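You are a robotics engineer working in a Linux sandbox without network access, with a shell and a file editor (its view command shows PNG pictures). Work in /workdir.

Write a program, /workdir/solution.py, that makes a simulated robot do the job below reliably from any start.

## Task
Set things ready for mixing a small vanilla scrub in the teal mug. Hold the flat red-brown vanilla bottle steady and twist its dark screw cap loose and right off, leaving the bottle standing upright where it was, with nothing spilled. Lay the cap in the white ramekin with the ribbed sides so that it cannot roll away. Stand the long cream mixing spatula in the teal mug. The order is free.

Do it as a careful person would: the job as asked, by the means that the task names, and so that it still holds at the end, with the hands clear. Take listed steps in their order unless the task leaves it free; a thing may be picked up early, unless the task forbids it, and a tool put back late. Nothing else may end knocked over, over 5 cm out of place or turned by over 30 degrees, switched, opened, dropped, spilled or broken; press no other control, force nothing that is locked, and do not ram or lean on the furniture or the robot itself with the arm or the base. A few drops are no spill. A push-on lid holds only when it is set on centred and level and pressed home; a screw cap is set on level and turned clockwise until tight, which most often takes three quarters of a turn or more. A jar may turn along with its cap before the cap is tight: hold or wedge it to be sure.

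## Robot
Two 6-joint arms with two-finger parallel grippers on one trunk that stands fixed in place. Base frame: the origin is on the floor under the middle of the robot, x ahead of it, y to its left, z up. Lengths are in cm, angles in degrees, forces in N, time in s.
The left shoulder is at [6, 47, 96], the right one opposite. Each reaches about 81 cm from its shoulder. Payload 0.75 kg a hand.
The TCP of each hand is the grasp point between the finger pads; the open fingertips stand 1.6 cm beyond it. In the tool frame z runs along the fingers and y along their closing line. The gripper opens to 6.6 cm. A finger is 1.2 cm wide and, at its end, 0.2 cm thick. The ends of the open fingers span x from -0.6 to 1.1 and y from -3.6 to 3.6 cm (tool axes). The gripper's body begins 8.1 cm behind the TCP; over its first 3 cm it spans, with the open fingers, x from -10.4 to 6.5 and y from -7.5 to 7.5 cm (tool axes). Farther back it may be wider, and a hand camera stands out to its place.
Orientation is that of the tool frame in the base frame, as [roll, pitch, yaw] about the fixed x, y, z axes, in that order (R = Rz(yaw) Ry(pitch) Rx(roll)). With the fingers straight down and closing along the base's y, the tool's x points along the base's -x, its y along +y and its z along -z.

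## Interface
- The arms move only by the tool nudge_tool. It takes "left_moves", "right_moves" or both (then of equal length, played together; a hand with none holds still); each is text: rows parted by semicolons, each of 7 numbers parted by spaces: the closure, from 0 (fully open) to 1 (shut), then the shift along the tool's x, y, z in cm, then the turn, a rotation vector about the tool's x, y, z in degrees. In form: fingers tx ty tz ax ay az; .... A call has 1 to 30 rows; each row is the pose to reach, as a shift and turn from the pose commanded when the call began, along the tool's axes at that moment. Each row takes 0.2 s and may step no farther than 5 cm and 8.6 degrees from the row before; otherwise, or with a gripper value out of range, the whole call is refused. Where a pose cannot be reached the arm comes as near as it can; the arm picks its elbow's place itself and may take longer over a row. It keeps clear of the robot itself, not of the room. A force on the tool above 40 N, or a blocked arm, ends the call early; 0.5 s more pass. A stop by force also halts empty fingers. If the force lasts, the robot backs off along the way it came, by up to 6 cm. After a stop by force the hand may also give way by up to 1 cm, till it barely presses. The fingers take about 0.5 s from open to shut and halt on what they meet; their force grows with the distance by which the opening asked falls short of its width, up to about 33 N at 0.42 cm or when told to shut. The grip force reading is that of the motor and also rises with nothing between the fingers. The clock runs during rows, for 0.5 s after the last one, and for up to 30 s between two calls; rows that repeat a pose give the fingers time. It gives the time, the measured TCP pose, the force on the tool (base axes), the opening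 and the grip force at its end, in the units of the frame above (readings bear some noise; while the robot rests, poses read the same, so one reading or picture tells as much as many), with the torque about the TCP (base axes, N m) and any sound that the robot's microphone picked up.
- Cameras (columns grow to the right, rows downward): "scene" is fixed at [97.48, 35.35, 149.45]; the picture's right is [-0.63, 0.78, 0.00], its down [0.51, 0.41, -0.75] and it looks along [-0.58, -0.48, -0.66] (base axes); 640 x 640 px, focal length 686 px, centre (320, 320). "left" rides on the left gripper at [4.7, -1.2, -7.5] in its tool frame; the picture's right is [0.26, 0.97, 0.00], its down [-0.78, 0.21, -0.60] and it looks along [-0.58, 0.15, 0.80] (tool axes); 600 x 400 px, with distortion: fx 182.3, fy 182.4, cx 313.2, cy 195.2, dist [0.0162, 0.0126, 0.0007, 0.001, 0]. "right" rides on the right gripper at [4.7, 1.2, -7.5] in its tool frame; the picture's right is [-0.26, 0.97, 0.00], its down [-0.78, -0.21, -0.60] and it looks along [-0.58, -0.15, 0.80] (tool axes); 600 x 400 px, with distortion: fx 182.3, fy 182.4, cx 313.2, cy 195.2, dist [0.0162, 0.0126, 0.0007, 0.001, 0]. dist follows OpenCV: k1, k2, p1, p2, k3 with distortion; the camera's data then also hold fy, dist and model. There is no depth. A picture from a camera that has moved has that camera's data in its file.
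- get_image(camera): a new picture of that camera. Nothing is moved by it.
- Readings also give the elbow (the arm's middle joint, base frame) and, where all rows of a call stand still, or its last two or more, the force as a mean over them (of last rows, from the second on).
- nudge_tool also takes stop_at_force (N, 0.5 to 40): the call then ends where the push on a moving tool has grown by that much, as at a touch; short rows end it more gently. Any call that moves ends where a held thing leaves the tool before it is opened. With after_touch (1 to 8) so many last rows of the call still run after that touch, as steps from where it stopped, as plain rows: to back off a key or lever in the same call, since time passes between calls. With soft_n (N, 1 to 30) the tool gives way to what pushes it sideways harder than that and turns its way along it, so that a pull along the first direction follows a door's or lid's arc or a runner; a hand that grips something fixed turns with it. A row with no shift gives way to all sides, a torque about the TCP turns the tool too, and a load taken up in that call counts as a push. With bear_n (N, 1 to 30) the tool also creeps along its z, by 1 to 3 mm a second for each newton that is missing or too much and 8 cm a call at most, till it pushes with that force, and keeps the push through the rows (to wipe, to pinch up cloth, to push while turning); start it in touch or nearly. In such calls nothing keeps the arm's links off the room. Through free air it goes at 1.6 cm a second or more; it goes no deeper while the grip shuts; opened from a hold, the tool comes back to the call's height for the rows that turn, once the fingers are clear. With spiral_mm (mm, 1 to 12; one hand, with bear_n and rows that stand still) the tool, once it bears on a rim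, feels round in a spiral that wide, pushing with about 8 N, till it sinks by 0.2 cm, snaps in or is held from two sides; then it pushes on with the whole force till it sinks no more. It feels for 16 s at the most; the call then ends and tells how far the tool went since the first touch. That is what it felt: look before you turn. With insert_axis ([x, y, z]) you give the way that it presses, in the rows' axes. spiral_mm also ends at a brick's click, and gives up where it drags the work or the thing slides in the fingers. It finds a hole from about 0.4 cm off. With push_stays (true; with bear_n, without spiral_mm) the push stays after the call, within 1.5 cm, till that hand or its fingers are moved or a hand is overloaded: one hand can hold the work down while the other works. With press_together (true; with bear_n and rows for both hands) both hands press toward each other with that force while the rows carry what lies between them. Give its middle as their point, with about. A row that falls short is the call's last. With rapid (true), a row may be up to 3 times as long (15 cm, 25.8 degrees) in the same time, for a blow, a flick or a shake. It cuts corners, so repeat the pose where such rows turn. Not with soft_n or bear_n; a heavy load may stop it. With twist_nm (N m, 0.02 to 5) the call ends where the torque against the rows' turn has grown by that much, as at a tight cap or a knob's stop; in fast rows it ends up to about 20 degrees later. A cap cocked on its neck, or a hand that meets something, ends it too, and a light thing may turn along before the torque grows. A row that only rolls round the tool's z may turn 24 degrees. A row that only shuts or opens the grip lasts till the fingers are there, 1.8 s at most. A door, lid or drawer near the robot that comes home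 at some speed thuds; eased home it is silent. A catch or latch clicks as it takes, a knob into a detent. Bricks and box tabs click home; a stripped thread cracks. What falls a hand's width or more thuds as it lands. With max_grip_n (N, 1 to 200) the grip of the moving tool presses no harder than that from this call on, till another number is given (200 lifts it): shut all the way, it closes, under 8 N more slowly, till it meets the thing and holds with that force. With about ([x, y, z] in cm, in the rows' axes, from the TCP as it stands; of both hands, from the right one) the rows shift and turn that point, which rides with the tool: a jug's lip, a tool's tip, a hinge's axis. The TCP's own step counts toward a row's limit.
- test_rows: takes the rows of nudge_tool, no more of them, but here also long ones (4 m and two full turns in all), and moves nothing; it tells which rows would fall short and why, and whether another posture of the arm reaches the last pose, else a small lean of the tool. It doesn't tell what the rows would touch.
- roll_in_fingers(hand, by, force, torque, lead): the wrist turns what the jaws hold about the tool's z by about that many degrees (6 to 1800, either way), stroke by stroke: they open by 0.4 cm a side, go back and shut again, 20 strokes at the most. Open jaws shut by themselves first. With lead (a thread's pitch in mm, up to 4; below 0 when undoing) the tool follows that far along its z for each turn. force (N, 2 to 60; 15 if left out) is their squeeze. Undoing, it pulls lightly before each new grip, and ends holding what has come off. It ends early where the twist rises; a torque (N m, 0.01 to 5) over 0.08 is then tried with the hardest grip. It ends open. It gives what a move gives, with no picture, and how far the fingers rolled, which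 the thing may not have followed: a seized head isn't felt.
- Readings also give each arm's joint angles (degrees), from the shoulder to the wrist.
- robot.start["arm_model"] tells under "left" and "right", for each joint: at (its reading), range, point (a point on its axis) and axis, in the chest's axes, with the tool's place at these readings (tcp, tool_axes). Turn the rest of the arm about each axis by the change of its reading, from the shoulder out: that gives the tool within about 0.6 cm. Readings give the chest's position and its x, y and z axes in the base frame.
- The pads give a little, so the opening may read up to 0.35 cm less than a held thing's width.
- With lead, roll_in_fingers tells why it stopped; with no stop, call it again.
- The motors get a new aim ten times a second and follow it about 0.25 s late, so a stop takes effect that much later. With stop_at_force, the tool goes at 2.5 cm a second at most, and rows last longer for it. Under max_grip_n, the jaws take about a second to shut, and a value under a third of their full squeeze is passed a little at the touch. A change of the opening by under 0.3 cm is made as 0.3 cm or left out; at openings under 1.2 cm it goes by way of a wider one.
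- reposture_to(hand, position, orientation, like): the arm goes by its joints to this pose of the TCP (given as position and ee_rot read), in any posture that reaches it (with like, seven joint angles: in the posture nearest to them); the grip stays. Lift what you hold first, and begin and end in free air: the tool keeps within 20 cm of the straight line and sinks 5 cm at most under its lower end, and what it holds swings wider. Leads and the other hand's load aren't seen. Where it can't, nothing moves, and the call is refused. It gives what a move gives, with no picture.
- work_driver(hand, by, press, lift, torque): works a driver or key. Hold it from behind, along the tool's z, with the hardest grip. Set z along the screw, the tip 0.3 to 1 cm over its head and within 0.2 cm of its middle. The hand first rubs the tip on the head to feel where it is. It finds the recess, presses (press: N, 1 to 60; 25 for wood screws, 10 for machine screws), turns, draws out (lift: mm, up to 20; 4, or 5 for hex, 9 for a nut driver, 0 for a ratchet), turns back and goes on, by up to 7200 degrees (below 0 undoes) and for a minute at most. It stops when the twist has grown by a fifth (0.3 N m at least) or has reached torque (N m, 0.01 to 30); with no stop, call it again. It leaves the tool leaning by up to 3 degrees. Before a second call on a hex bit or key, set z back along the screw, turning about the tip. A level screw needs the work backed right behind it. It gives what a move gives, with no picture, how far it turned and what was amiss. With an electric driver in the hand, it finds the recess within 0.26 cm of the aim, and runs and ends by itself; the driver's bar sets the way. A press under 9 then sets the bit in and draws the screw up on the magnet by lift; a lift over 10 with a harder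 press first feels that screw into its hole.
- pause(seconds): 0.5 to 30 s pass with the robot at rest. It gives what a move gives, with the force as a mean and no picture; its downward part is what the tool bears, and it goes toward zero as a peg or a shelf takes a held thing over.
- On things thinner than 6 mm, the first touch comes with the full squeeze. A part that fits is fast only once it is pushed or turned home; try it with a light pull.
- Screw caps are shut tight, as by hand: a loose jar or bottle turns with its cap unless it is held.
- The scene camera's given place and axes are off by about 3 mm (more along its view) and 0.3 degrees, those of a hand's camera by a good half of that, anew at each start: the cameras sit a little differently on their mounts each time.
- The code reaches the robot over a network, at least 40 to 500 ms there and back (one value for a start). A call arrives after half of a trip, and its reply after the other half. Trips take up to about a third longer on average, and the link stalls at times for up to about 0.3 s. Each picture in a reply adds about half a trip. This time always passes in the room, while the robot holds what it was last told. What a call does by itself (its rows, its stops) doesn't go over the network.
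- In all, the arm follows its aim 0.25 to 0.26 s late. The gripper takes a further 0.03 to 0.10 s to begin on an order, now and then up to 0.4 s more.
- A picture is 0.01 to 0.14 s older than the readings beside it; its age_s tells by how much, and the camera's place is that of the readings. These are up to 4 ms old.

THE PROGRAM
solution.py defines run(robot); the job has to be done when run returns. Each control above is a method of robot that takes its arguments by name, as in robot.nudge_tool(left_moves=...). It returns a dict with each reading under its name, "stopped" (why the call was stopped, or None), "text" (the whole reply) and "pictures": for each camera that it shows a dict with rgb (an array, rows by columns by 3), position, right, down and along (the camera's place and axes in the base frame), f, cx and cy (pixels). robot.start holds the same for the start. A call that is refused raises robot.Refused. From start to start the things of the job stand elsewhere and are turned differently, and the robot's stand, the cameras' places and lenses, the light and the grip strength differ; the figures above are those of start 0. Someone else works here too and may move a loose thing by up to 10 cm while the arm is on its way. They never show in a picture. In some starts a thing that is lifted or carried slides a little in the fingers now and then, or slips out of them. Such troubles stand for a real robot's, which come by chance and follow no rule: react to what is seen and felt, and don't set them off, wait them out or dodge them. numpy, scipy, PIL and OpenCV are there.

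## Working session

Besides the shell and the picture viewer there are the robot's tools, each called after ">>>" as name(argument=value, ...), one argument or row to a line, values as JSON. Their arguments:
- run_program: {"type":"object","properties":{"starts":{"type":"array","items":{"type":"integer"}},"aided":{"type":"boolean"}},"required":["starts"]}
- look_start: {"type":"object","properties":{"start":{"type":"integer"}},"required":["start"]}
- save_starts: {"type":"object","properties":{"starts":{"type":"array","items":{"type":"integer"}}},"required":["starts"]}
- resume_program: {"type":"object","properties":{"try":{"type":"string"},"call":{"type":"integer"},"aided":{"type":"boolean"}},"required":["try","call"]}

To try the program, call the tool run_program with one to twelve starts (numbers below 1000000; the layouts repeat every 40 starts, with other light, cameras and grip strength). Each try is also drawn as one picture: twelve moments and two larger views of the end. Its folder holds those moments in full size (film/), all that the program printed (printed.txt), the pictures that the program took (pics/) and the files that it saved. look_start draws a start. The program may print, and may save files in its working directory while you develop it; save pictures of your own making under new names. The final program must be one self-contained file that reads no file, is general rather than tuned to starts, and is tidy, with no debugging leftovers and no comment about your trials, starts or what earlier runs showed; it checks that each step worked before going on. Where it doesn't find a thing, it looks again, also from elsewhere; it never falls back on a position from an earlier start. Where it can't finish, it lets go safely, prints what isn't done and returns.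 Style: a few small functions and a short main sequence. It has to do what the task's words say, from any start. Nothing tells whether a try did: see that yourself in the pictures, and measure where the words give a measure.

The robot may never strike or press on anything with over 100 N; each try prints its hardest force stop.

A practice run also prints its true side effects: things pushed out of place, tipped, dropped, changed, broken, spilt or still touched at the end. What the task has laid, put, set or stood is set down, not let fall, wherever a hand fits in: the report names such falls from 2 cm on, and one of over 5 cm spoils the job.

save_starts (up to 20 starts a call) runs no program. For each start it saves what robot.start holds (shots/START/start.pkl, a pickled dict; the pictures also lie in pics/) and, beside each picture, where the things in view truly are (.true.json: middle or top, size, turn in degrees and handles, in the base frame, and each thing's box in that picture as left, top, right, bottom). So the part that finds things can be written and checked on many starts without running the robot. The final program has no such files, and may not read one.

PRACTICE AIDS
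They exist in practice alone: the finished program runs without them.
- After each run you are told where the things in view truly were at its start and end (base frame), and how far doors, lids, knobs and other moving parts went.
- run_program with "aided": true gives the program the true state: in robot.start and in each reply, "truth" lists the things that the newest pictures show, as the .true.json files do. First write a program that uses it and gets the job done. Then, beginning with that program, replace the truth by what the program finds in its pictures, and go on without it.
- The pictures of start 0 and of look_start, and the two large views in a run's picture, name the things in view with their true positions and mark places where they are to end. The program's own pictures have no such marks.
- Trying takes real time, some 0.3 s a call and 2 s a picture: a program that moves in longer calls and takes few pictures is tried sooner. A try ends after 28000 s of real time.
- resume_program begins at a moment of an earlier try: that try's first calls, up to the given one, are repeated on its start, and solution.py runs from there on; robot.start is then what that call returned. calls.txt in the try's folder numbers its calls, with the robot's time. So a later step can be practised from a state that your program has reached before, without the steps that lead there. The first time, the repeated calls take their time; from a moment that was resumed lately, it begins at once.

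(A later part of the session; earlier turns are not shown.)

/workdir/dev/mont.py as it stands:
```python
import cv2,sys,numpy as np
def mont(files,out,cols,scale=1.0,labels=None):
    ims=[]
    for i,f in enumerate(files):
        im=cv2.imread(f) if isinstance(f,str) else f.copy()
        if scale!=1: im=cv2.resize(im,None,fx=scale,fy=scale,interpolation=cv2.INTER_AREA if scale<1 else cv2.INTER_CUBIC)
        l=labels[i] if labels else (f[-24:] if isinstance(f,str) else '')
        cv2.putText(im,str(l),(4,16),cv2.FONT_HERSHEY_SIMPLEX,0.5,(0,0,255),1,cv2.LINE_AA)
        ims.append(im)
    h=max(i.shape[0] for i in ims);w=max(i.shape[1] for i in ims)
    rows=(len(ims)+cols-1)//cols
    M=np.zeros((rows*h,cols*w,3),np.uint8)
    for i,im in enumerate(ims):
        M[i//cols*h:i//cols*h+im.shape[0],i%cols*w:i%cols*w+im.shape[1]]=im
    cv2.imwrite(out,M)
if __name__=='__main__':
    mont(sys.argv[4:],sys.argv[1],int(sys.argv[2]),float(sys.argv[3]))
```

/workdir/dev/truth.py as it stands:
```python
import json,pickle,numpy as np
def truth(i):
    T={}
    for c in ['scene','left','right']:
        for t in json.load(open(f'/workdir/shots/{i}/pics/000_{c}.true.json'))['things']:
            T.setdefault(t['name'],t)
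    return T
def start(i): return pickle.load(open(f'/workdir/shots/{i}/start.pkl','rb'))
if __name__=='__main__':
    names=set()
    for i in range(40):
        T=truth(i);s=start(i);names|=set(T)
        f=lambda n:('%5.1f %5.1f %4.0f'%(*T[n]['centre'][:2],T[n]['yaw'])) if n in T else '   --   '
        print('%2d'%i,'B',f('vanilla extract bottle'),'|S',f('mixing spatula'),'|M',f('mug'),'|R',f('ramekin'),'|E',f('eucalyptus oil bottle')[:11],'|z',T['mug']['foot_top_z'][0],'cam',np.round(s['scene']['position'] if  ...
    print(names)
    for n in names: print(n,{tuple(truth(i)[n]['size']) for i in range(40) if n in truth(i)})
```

View /workdir/dev/m12.png

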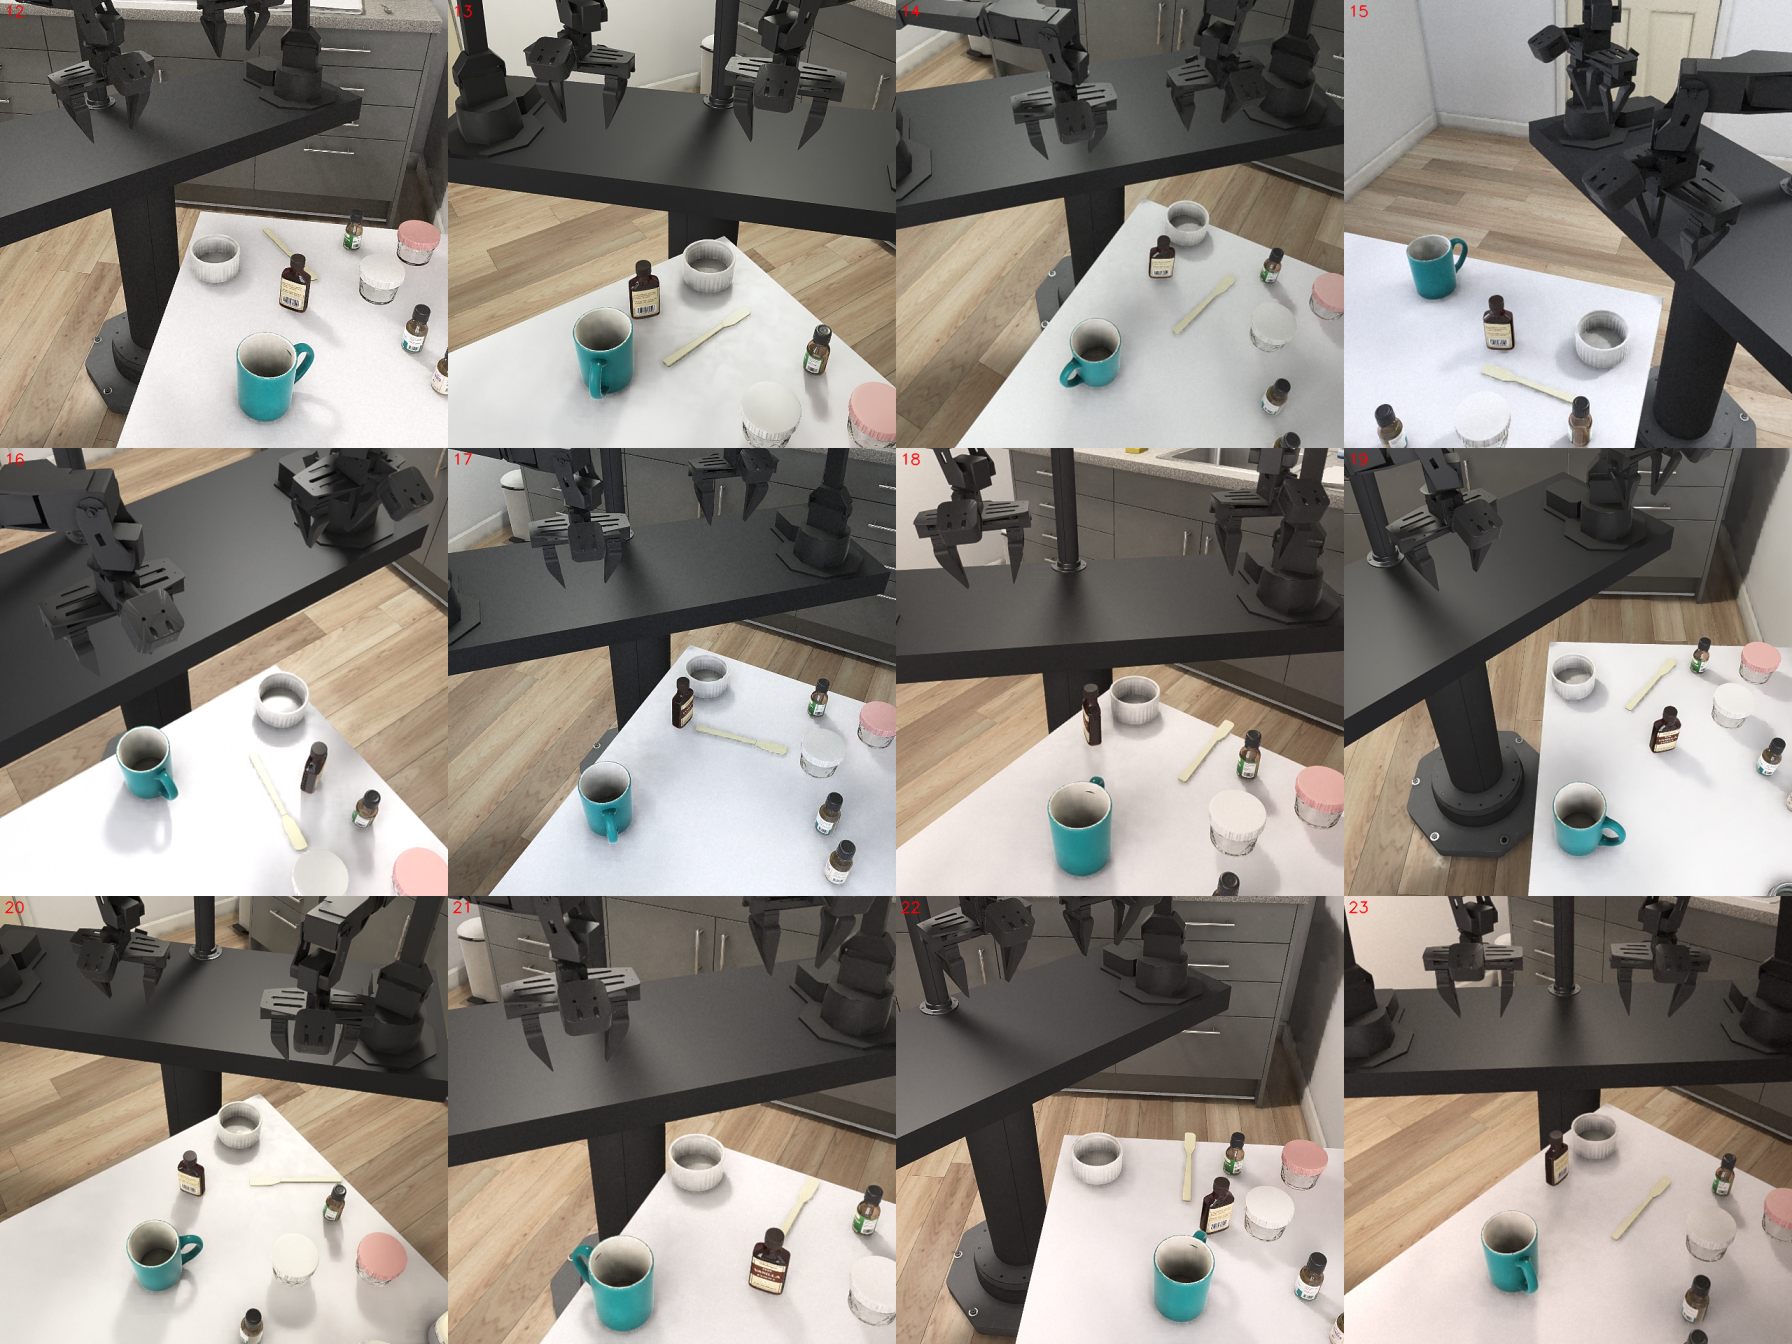

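```bash
cd /workdir; python3 -c "
import sys; sys.path.insert(0,'dev')
from mont import mont
from truth import *
import cv2
r=list(range(24,40))
mont([f'shots/{i}/pics/000_scene.png' for i in r],f'dev/m24.png',4,0.6,r)
ims=[];L=[]
for i in [1,2,3,5,8,13,15,21,22,0]:
    im=cv2.imread(f'shots/{i}/pics/000_scene.png')
    for t in json.load(open(f'shots/{i}/pics/000_scene.true.json'))['things']:
        if t['name']=='vanilla extract bottle':
            b=t['box'];cx=(b[0]+b[2])//2;cy=(b[1]+b[3])//2
            ims.append(cv2.copyMakeBorder(im,60,60,60,60,0)[cy:cy+110,cx+20:cx+100]);L.append(i)
mont(ims,'dev/z.png',5,3.5,L)
for i in range(40):
    for c in ['scene','left','right']:
      for t in json.load(open(f'shots/{i}/pics/000_{c}.true.json'))['things']:
        if t['name'] not in ('vanilla extract bottle','vanilla cap','mixing spatula','mug','ramekin','table ramekin','eucalyptus oil bottle','lid') and c=='scene': print(i,t['name'],t.get('centre'),t.get('size'))
"
```

```text
1 gift jar lid [60.5, 18.1, 81.1] [7.4, 7.4, 1.6]
1 gift jar lid [57.6, 31.5, 81.1] [7.4, 7.4, 1.6]
1 small gift jar [60.5, 18.1, 78.8] [6.6, 6.6, 5.6]
1 small gift jar [57.6, 31.5, 78.8] [6.6, 6.6, 5.6]
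2 gift jar lid [60.5, 25.1, 81.1] [7.4, 7.4, 1.6]
2 small gift jar [60.5, 25.1, 78.8] [6.6, 6.6, 5.6]
2 gift jar lid [57.6, 38.5, 81.1] [7.4, 7.4, 1.6]
3 gift jar lid [60.5, 25.1, 81.1] [7.4, 7.4, 1.6]
3 gift jar lid [57.6, 38.5, 81.1] [7.4, 7.4, 1.6]
3 small gift jar [60.5, 25.1, 78.8] [6.6, 6.6, 5.6]
3 small gift jar [57.6, 38.5, 78.8] [6.6, 6.6, 5.6]
4 gift jar lid [60.5, 25.1, 81.1] [7.4, 7.4, 1.6]
5 gift jar lid [60.5, 18.1, 81.1] [7.4, 7.4, 1.6]
5 gift jar lid [57.6, 31.5, 81.1] [7.4, 7.4, 1.6]
5 small gift jar [60.5, 18.1, 78.8] [6.6, 6.6, 5.6]
5 small gift jar [57.6, 31.5, 78.8] [6.6, 6.6, 5.6]
6 gift jar lid [55.5, 0.0, 81.1] [7.4, 7.4, 1.6]
6 tea tree oil bottle [60.0, -11.5, 80.0] [3.2, 3.2, 8.0]
6 small gift jar [55.5, 0.0, 78.8] [6.6, 6.6, 5.6]
6 gift jar lid [63.0, 11.5, 81.1] [7.4, 7.4, 1.6]
6 lavender oil bottle [63.5, -18.5, 80.0] [3.2, 3.2, 8.0]
6 small gift jar [63.0, 11.5, 78.8] [6.6, 6.6, 5.6]
7 gift jar lid [60.5, 18.0, 81.1] [7.4, 7.4, 1.6]
7 gift jar lid [57.6, 31.5, 81.1] [7.4, 7.4, 1.6]
7 small gift jar [60.5, 18.0, 78.8] [6.6, 6.6, 5.6]
7 small gift jar [57.6, 31.5, 78.8] [6.6, 6.6, 5.6]
8 gift jar lid [55.5, 0.0, 81.1] [7.4, 7.4, 1.6]
8 tea tree oil bottle [60.0, -11.5, 80.0] [3.2, 3.2, 8.0]
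8 small gift jar [55.5, 0.0, 78.8] [6.6, 6.6, 5.6]
8 lavender oil bottle [63.5, -18.5, 80.0] [3.2, 3.2, 8.0]
8 metal screw band [58.5, -35.1, 76.8] [7.3, 7.3, 1.6]
9 gift jar lid [60.5, 18.0, 81.1] [7.4, 7.4, 1.6]
9 gift jar lid [57.6, 31.5, 81.1] [7.4, 7.4, 1.6]
10 gift jar lid [60.5, -25.0, 81.1] [7.4, 7.4, 1.6]
10 small gift jar [60.5, -25.0, 78.8] [6.6, 6.6, 5.6]
10 tea tree oil bottle [65.0, -36.5, 80.0] [3.2, 3.2, 8.0]
11 gift jar lid [55.5, 10.0, 81.1] [7.4, 7.4, 1.6]
11 small gift jar [55.5, 10.0, 78.8] [6.6, 6.6, 5.6]
11 tea tree oil bottle [60.0, -1.5, 80.0] [3.2, 3.2, 8.0]
11 lavender oil bottle [63.5, -8.5, 80.0] [3.2, 3.2, 8.0]
13 gift jar lid [60.5, 18.0, 81.1] [7.4, 7.4, 1.6]
13 gift jar lid [57.6, 31.5, 81.1] [7.4, 7.4, 1.6]
13 small gift jar [60.5, 18.0, 78.8] [6.6, 6.6, 5.6]
13 small gift jar [57.6, 31.5, 78.8] [6.6, 6.6, 5.6]
14 gift jar lid [60.5, 18.1, 81.1] [7.4, 7.4, 1.6]
14 gift jar lid [57.6, 31.5, 81.1] [7.4, 7.4, 1.6]
14 small gift jar [60.5, 18.1, 78.8] [6.6, 6.6, 5.6]
14 small gift jar [57.6, 31.5, 78.8] [6.6, 6.6, 5.6]
15 gift jar lid [57.6, 31.5, 81.1] [7.4, 7.4, 1.6]
15 gift jar lid [60.5, 18.0, 81.1] [7.4, 7.4, 1.6]
15 small gift jar [57.6, 31.5, 78.8] [6.6, 6.6, 5.6]
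15 small gift jar [60.5, 18.0, 78.8] [6.6, 6.6, 5.6]
15 dial [67.2, 42.4, 80.8] None
15 tea tree oil bottle [71.8, 13.1, 80.0] [3.2, 3.2, 8.0]
16 gift jar lid [60.5, -5.0, 81.1] [7.4, 7.4, 1.6]
16 small gift jar [60.5, -5.0, 78.8] [6.6, 6.6, 5.6]
16 tea tree oil bottle [65.0, -16.5, 80.0] [3.2, 3.2, 8.0]
17 gift jar lid [60.5, 18.0, 81.1] [7.4, 7.4, 1.6]
18 gift jar lid [57.6, 31.5, 81.1] [7.4, 7.4, 1.6]
18 gift jar lid [60.5, 18.0, 81.1] [7.4, 7.4, 1.6]
18 small gift jar [57.6, 31.5, 78.8] [6.6, 6.6, 5.6]
18 small gift jar [60.5, 18.0, 78.8] [6.6, 6.6, 5.6]
18 dial [67.2, 42.4, 80.8] None
18 kitchen timer [67.2, 42.4, 77.7] [6.2, 6.2, 3.4]
19 gift jar lid [60.5, 25.1, 81.1] [7.4, 7.4, 1.6]
19 gift jar lid [57.6, 38.5, 81.1] [7.4, 7.4, 1.6]
19 small gift jar [60.5, 25.1, 78.8] [6.6, 6.6, 5.6]
19 small gift jar [57.6, 38.5, 78.8] [6.6, 6.6, 5.6]
20 gift jar lid [60.5, 32.2, 81.1] [7.4, 7.4, 1.6]
20 gift jar lid [57.6, 45.6, 81.1] [7.4, 7.4, 1.6]
20 small gift jar [60.5, 32.2, 78.8] [6.6, 6.6, 5.6]
20 small gift jar [57.6, 45.6, 78.8] [6.6, 6.6, 5.6]
20 tea tree oil bottle [71.8, 27.2, 80.0] [3.2, 3.2, 8.0]
20 white sugar tub lid [76.4, 44.5, 83.2] [9.6, 9.6, 1.4]
21 gift jar lid [60.5, 18.0, 81.1] [7.4, 7.4, 1.6]
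21 gift jar lid [57.6, 31.5, 81.1] [7.4, 7.4, 1.6]
21 small gift jar [60.5, 18.0, 78.8] [6.6, 6.6, 5.6]
21 small gift jar [57.6, 31.5, 78.8] [6.6, 6.6, 5.6]
23 gift jar lid [60.5, 18.0, 81.1] [7.4, 7.4, 1.6]
23 small gift jar [60.5, 18.0, 78.8] [6.6, 6.6, 5.6]
23 gift jar lid [57.6, 31.5, 81.1] [7.4, 7.4, 1.6]
23 small gift jar [57.6, 31.5, 78.8] [6.6, 6.6, 5.6]
24 gift jar lid [60.5, 18.0, 81.1] [7.4, 7.4, 1.6]
24 gift jar lid [57.6, 31.5, 81.1] [7.4, 7.4, 1.6]
25 gift jar lid [60.5, 18.0, 81.1] [7.4, 7.4, 1.6]
26 gift jar lid [60.5, 18.1, 81.1] [7.4, 7.4, 1.6]
26 gift jar lid [57.6, 31.5, 81.1] [7.4, 7.4, 1.6]
26 small gift jar [60.5, 18.1, 78.8] [6.6, 6.6, 5.6]
26 small gift jar [57.6, 31.5, 78.8] [6.6, 6.6, 5.6]
27 gift jar lid [57.6, 31.5, 81.1] [7.4, 7.4, 1.6]
27 gift jar lid [60.5, 18.1, 81.1] [7.4, 7.4, 1.6]
27 small gift jar [57.6, 31.5, 78.8] [6.6, 6.6, 5.6]
27 small gift jar [60.5, 18.1, 78.8] [6.6, 6.6, 5.6]
27 tea tree oil bottle [71.8, 13.1, 80.0] [3.2, 3.2, 8.0]
27 dial [67.2, 42.5, 80.8] None
28 gift jar lid [64.7, 24.4, 81.1] [7.4, 7.4, 1.6]
28 gift jar lid [67.5, 11.0, 81.1] [7.4, 7.4, 1.6]
28 small gift jar [64.7, 24.4, 78.8] [6.6, 6.6, 5.6]
28 small gift jar [67.5, 11.0, 78.8] [6.6, 6.6, 5.6]
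29 gift jar lid [64.7, 24.4, 81.1] [7.4, 7.4, 1.6]
29 gift jar lid [67.5, 11.0, 81.1] [7.4, 7.4, 1.6]
29 small gift jar [64.7, 24.4, 78.8] [6.6, 6.6, 5.6]
29 small gift jar [67.5, 11.0, 78.8] [6.6, 6.6, 5.6]
30 gift jar lid [55.5, 0.0, 81.1] [7.4, 7.4, 1.6]
30 small gift jar [55.5, 0.0, 78.8] [6.6, 6.6, 5.6]
30 tea tree oil bottle [60.0, -11.5, 80.0] [3.2, 3.2, 8.0]
30 gift jar lid [63.0, 11.5, 81.1] [7.4, 7.4, 1.6]
30 lavender oil bottle [63.5, -18.5, 80.0] [3.2, 3.2, 8.0]
30 small gift jar [63.0, 11.5, 78.8] [6.6, 6.6, 5.6]
31 gift jar lid [60.5, 18.0, 81.1] [7.4, 7.4, 1.6]
31 small gift jar [60.5, 18.0, 78.8] [6.6, 6.6, 5.6]
31 gift jar lid [57.6, 31.5, 81.1] [7.4, 7.4, 1.6]
31 small gift jar [57.6, 31.5, 78.8] [6.6, 6.6, 5.6]
33 gift jar lid [60.5, 18.0, 81.1] [7.4, 7.4, 1.6]
33 gift jar lid [57.6, 31.5, 81.1] [7.4, 7.4, 1.6]
33 small gift jar [60.5, 18.0, 78.8] [6.6, 6.6, 5.6]
33 small gift jar [57.6, 31.5, 78.8] [6.6, 6.6, 5.6]
33 tea tree oil bottle [71.8, 13.1, 80.0] [3.2, 3.2, 8.0]
33 dial [67.2, 42.4, 80.8] None
34 gift jar lid [60.5, 18.0, 81.1] [7.4, 7.4, 1.6]
34 gift jar lid [57.6, 31.5, 81.1] [7.4, 7.4, 1.6]
34 small gift jar [60.5, 18.0, 78.8] [6.6, 6.6, 5.6]
34 small gift jar [57.6, 31.5, 78.8] [6.6, 6.6, 5.6]
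35 gift jar lid [60.5, 18.0, 81.1] [7.4, 7.4, 1.6]
35 gift jar lid [57.6, 31.5, 81.1] [7.4, 7.4, 1.6]
35 small gift jar [60.5, 18.0, 78.8] [6.6, 6.6, 5.6]
35 small gift jar [57.6, 31.5, 78.8] [6.6, 6.6, 5.6]
36 gift jar lid [55.5, 5.0, 81.1] [7.4, 7.4, 1.6]
36 tea tree oil bottle [60.0, -6.5, 80.0] [3.2, 3.2, 8.0]
36 small gift jar [55.5, 5.0, 78.8] [6.6, 6.6, 5.6]
36 lavender oil bottle [63.5, -13.5, 80.0] [3.2, 3.2, 8.0]
36 gift jar lid [63.0, 16.5, 81.1] [7.4, 7.4, 1.6]
36 metal screw band [58.5, -30.2, 76.8] [7.3, 7.3, 1.6]
37 gift jar lid [57.6, 45.6, 81.1] [7.4, 7.4, 1.6]
37 small gift jar [57.6, 45.6, 78.8] [6.6, 6.6, 5.6]
37 gift jar lid [60.4, 32.2, 81.1] [7.4, 7.4, 1.6]
37 small gift jar [60.4, 32.2, 78.8] [6.6, 6.6, 5.6]
38 gift jar lid [57.6, 31.5, 81.1] [7.4, 7.4, 1.6]
38 gift jar lid [60.5, 18.0, 81.1] [7.4, 7.4, 1.6]
38 small gift jar [57.6, 31.5, 78.8] [6.6, 6.6, 5.6]
38 small gift jar [60.5, 18.0, 78.8] [6.6, 6.6, 5.6]
38 dial [67.2, 42.4, 80.8] None
38 tea tree oil bottle [71.8, 13.1, 80.0] [3.2, 3.2, 8.0]
39 gift jar lid [60.5, 25.1, 81.1] [7.4, 7.4, 1.6]
39 gift jar lid [57.6, 38.5, 81.1] [7.4, 7.4, 1.6]
39 small gift jar [60.5, 25.1, 78.8] [6.6, 6.6, 5.6]
39 small gift jar [57.6, 38.5, 78.8] [6.6, 6.6, 5.6]
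39 tea tree oil bottle [71.8, 20.2, 80.0] [3.2, 3.2, 8.0]
```

View /workdir/dev/m24.png

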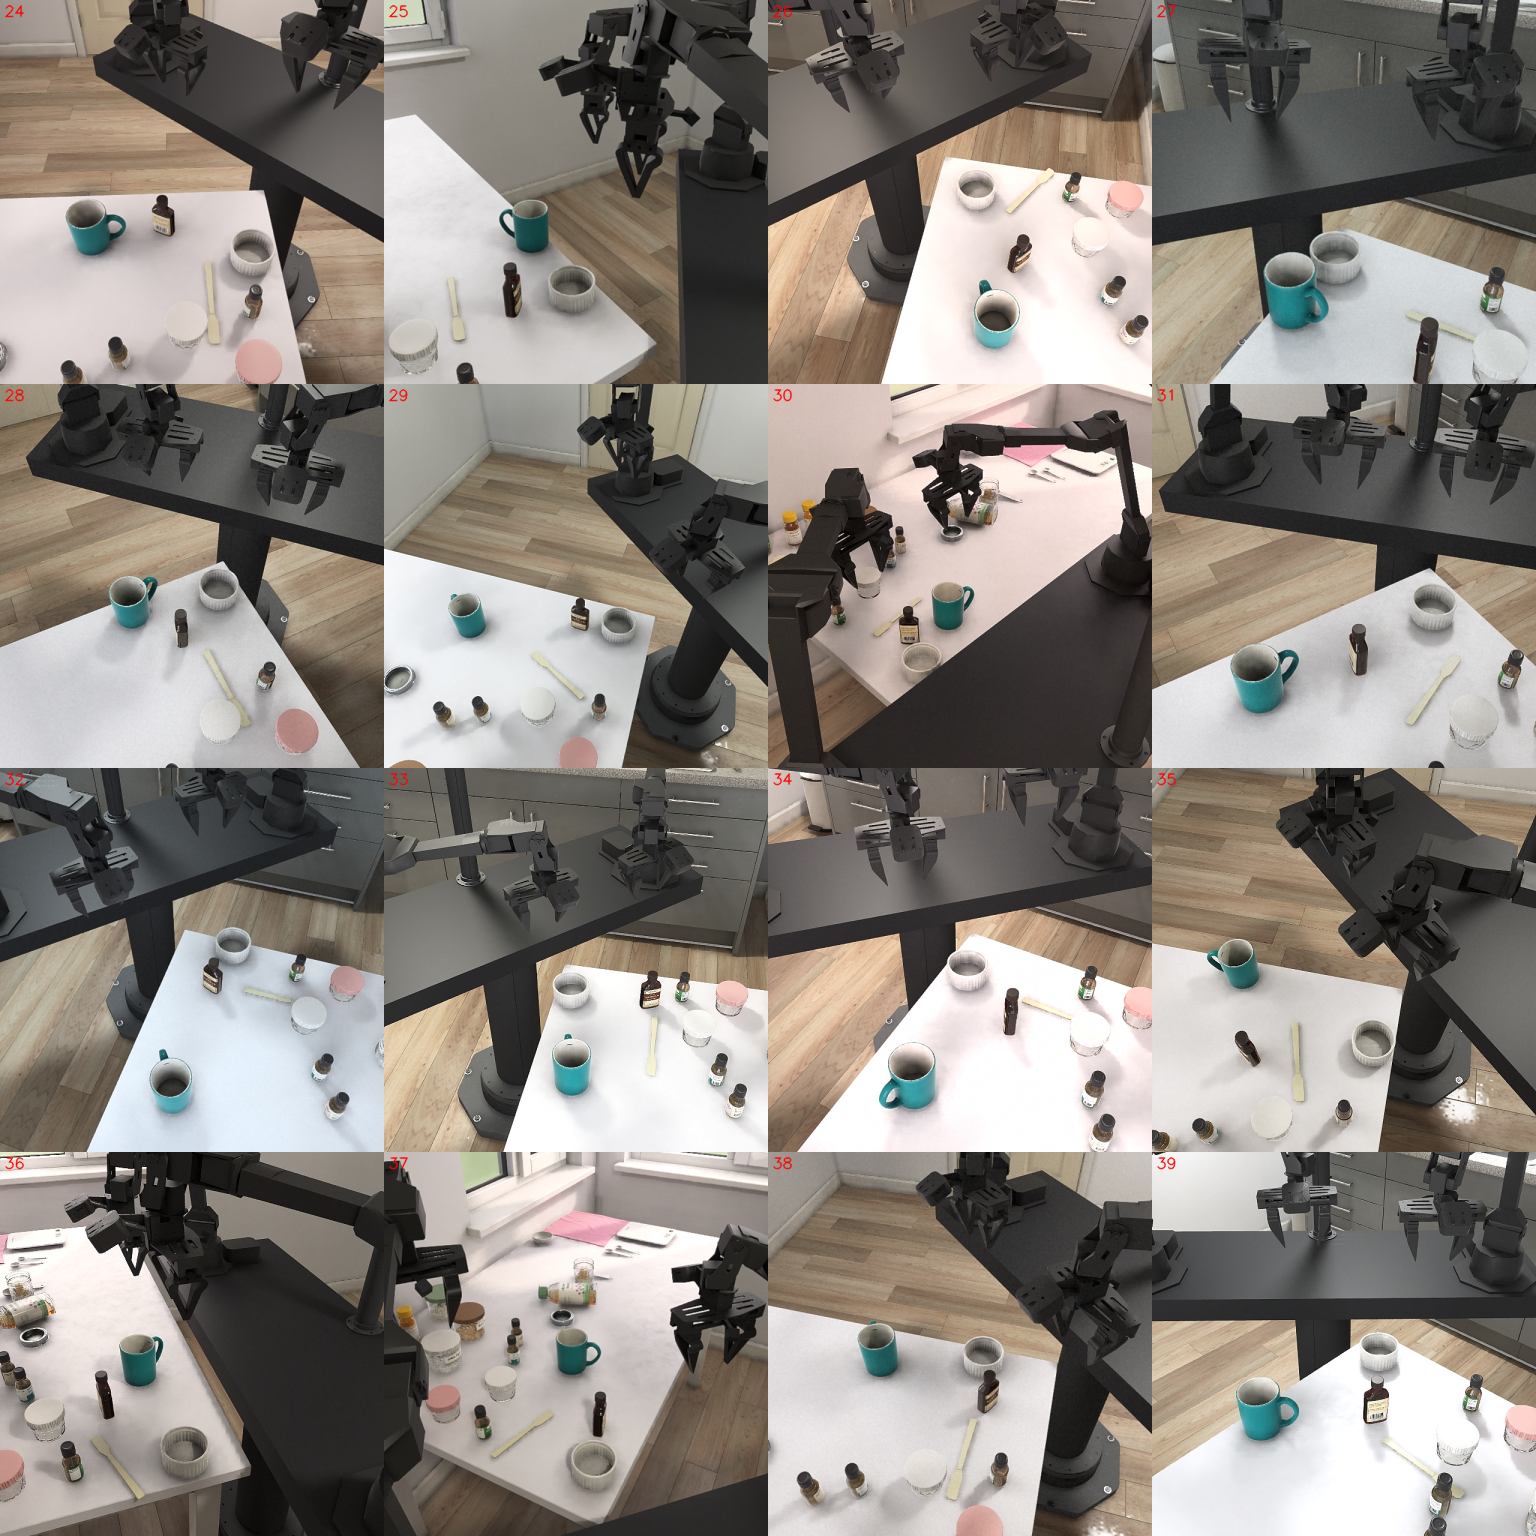

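View /workdir/dev/z.png

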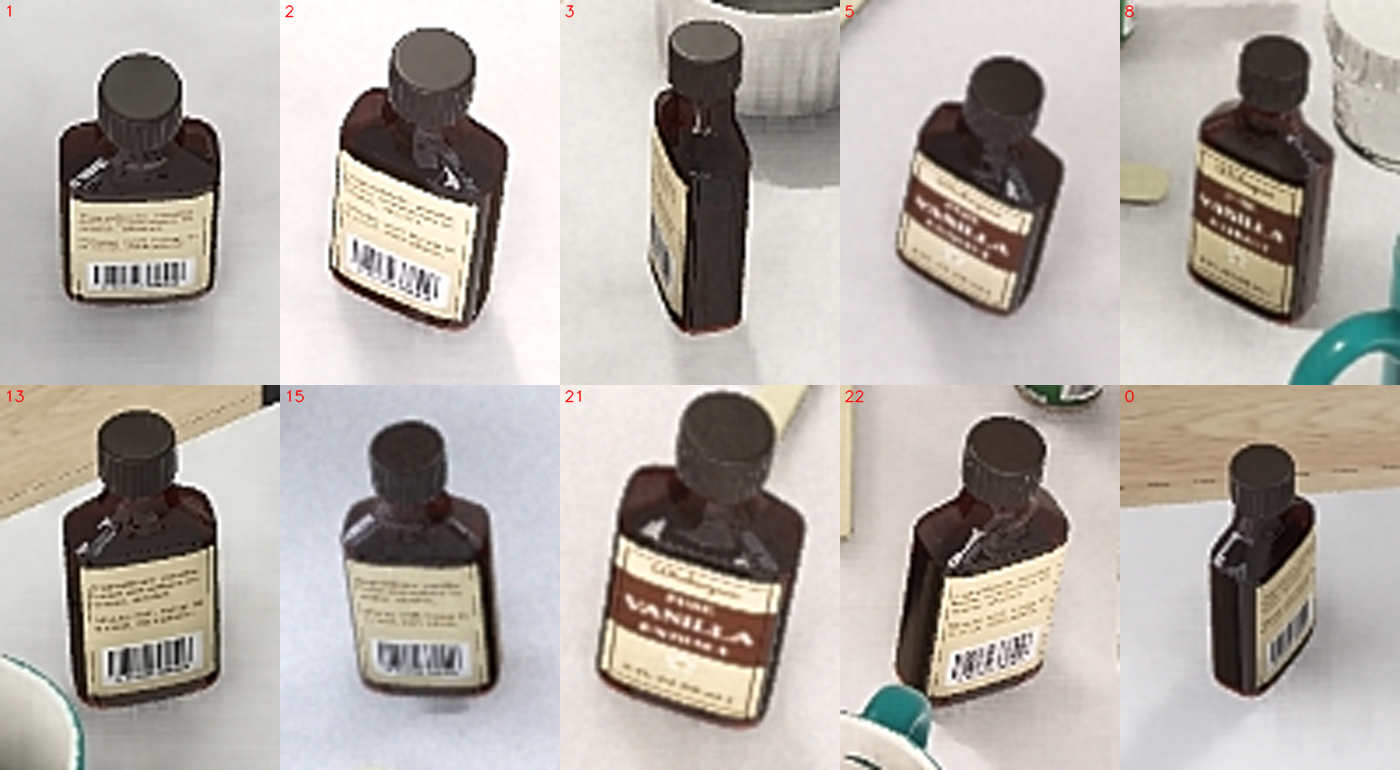

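```bash
cd /workdir; python3 -c "
import sys; sys.path.insert(0,'dev')
from mont import mont
from truth import *
import cv2
from scipy.spatial.transform import Rotation as Ro
ims=[]
for i,h in [(25,'left'),(11,'left'),(36,'left'),(30,'right'),(8,'left'),(39,'right')]:
    s=start(i);c=s['scene']
    im=(255*(c['rgb'][...,::-1]/255.)**0.5).astype(np.uint8)
    R=Ro.from_euler('xyz',s[h+'_ee_rot'],degrees=True).as_matrix();p=np.array(s[h+'_position'])
    def pr(q):
        d=p+R@np.array(q,float)-c['position'];return np.array([d@c['right'],d@c['down']])/(d@c['along'])*c['f']+320
    u=pr([0,0,-8]);k=pr([0,0,-8]);d=np.linalg.norm(p-c['position']);w=15*c['f']/d
    M=np.array([[250/w,0,250-u[0]*250/w],[0,250/w,250-u[1]*250/w]])
    o=cv2.warpAffine(im,M,(500,500),flags=cv2.INTER_CUBIC)
    sg=-1 if h=='left' else 1
    for q,col in [([0,0,0],(0,0,255)),([4.7,1.2*sg,-7.5],(0,255,0)),([0,0,-8.1],(255,0,0)),([-10.4,0,-9.5],(255,255,0)),([6.5,0,-11],(0,255,255)),([0,0,-20],(255,0,255))]:
        cv2.circle(o,tuple((M@np.r_[pr(q),1]).astype(int)),3,col,-1)
    ims.append(o)
mont(ims,'dev/z.png',3,1)
"
```

```text
Traceback (most recent call last):
  File "<string>", line 9, in <module>
    s=start(i);c=s['scene']
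                 ~^^^^^^^^^
KeyError: 'scene'
```

View /workdir/dev/z.png

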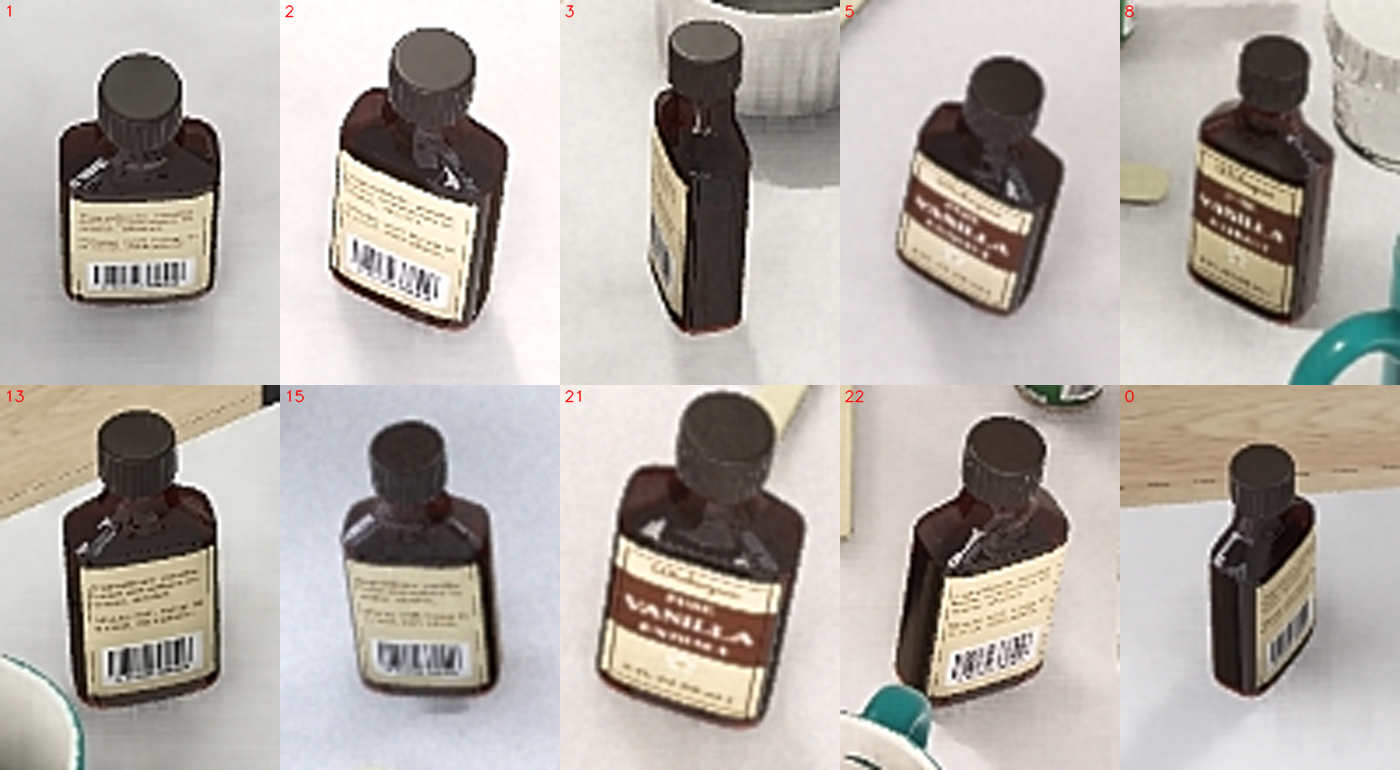

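```bash
cd /workdir; cat > dev/g.py <<'E'
import sys; sys.path.insert(0,'dev')
from mont import mont
from truth import *
import cv2
from scipy.spatial.transform import Rotation as Ro
ims=[]
for i,h in [(25,'left'),(11,'left'),(36,'left'),(30,'right'),(8,'left'),(39,'right')]:
    s=start(i);c=s['pictures']['scene']
    im=(255*(c['rgb'][...,::-1]/255.)**0.5).astype(np.uint8)
    R=Ro.from_euler('xyz',s[h+'_ee_rot'],degrees=True).as_matrix();p=np.array(s[h+'_position'])
    def pr(q):
        d=p+R@np.array(q,float)-c['position'];return np.array([d@c['right'],d@c['down']])/(d@c['along'])*c['f']+320
    u=pr([0,0,-8]);k=pr([0,0,-8]);d=np.linalg.norm(p-c['position']);w=15*c['f']/d
    M=np.array([[250/w,0,250-u[0]*250/w],[0,250/w,250-u[1]*250/w]])
    o=cv2.warpAffine(im,M,(500,500),flags=cv2.INTER_CUBIC)
    sg=-1 if h=='left' else 1
    for q,col in [([0,0,0],(0,0,255)),([4.7,1.2*sg,-7.5],(0,255,0)),([0,0,-8.1],(255,0,0)),([-10.4,0,-9.5],(255,255,0)),([6.5,0,-11],(0,255,255)),([0,0,-20],(255,0,255))]:
        cv2.circle(o,tuple(int(v) for v in M@np.r_[pr(q),1]),3,col,-1)
    ims.append(o)
mont(ims,'dev/z.png',3,1)
E
python3 dev/g.py && echo ok
```

```text
ok
```

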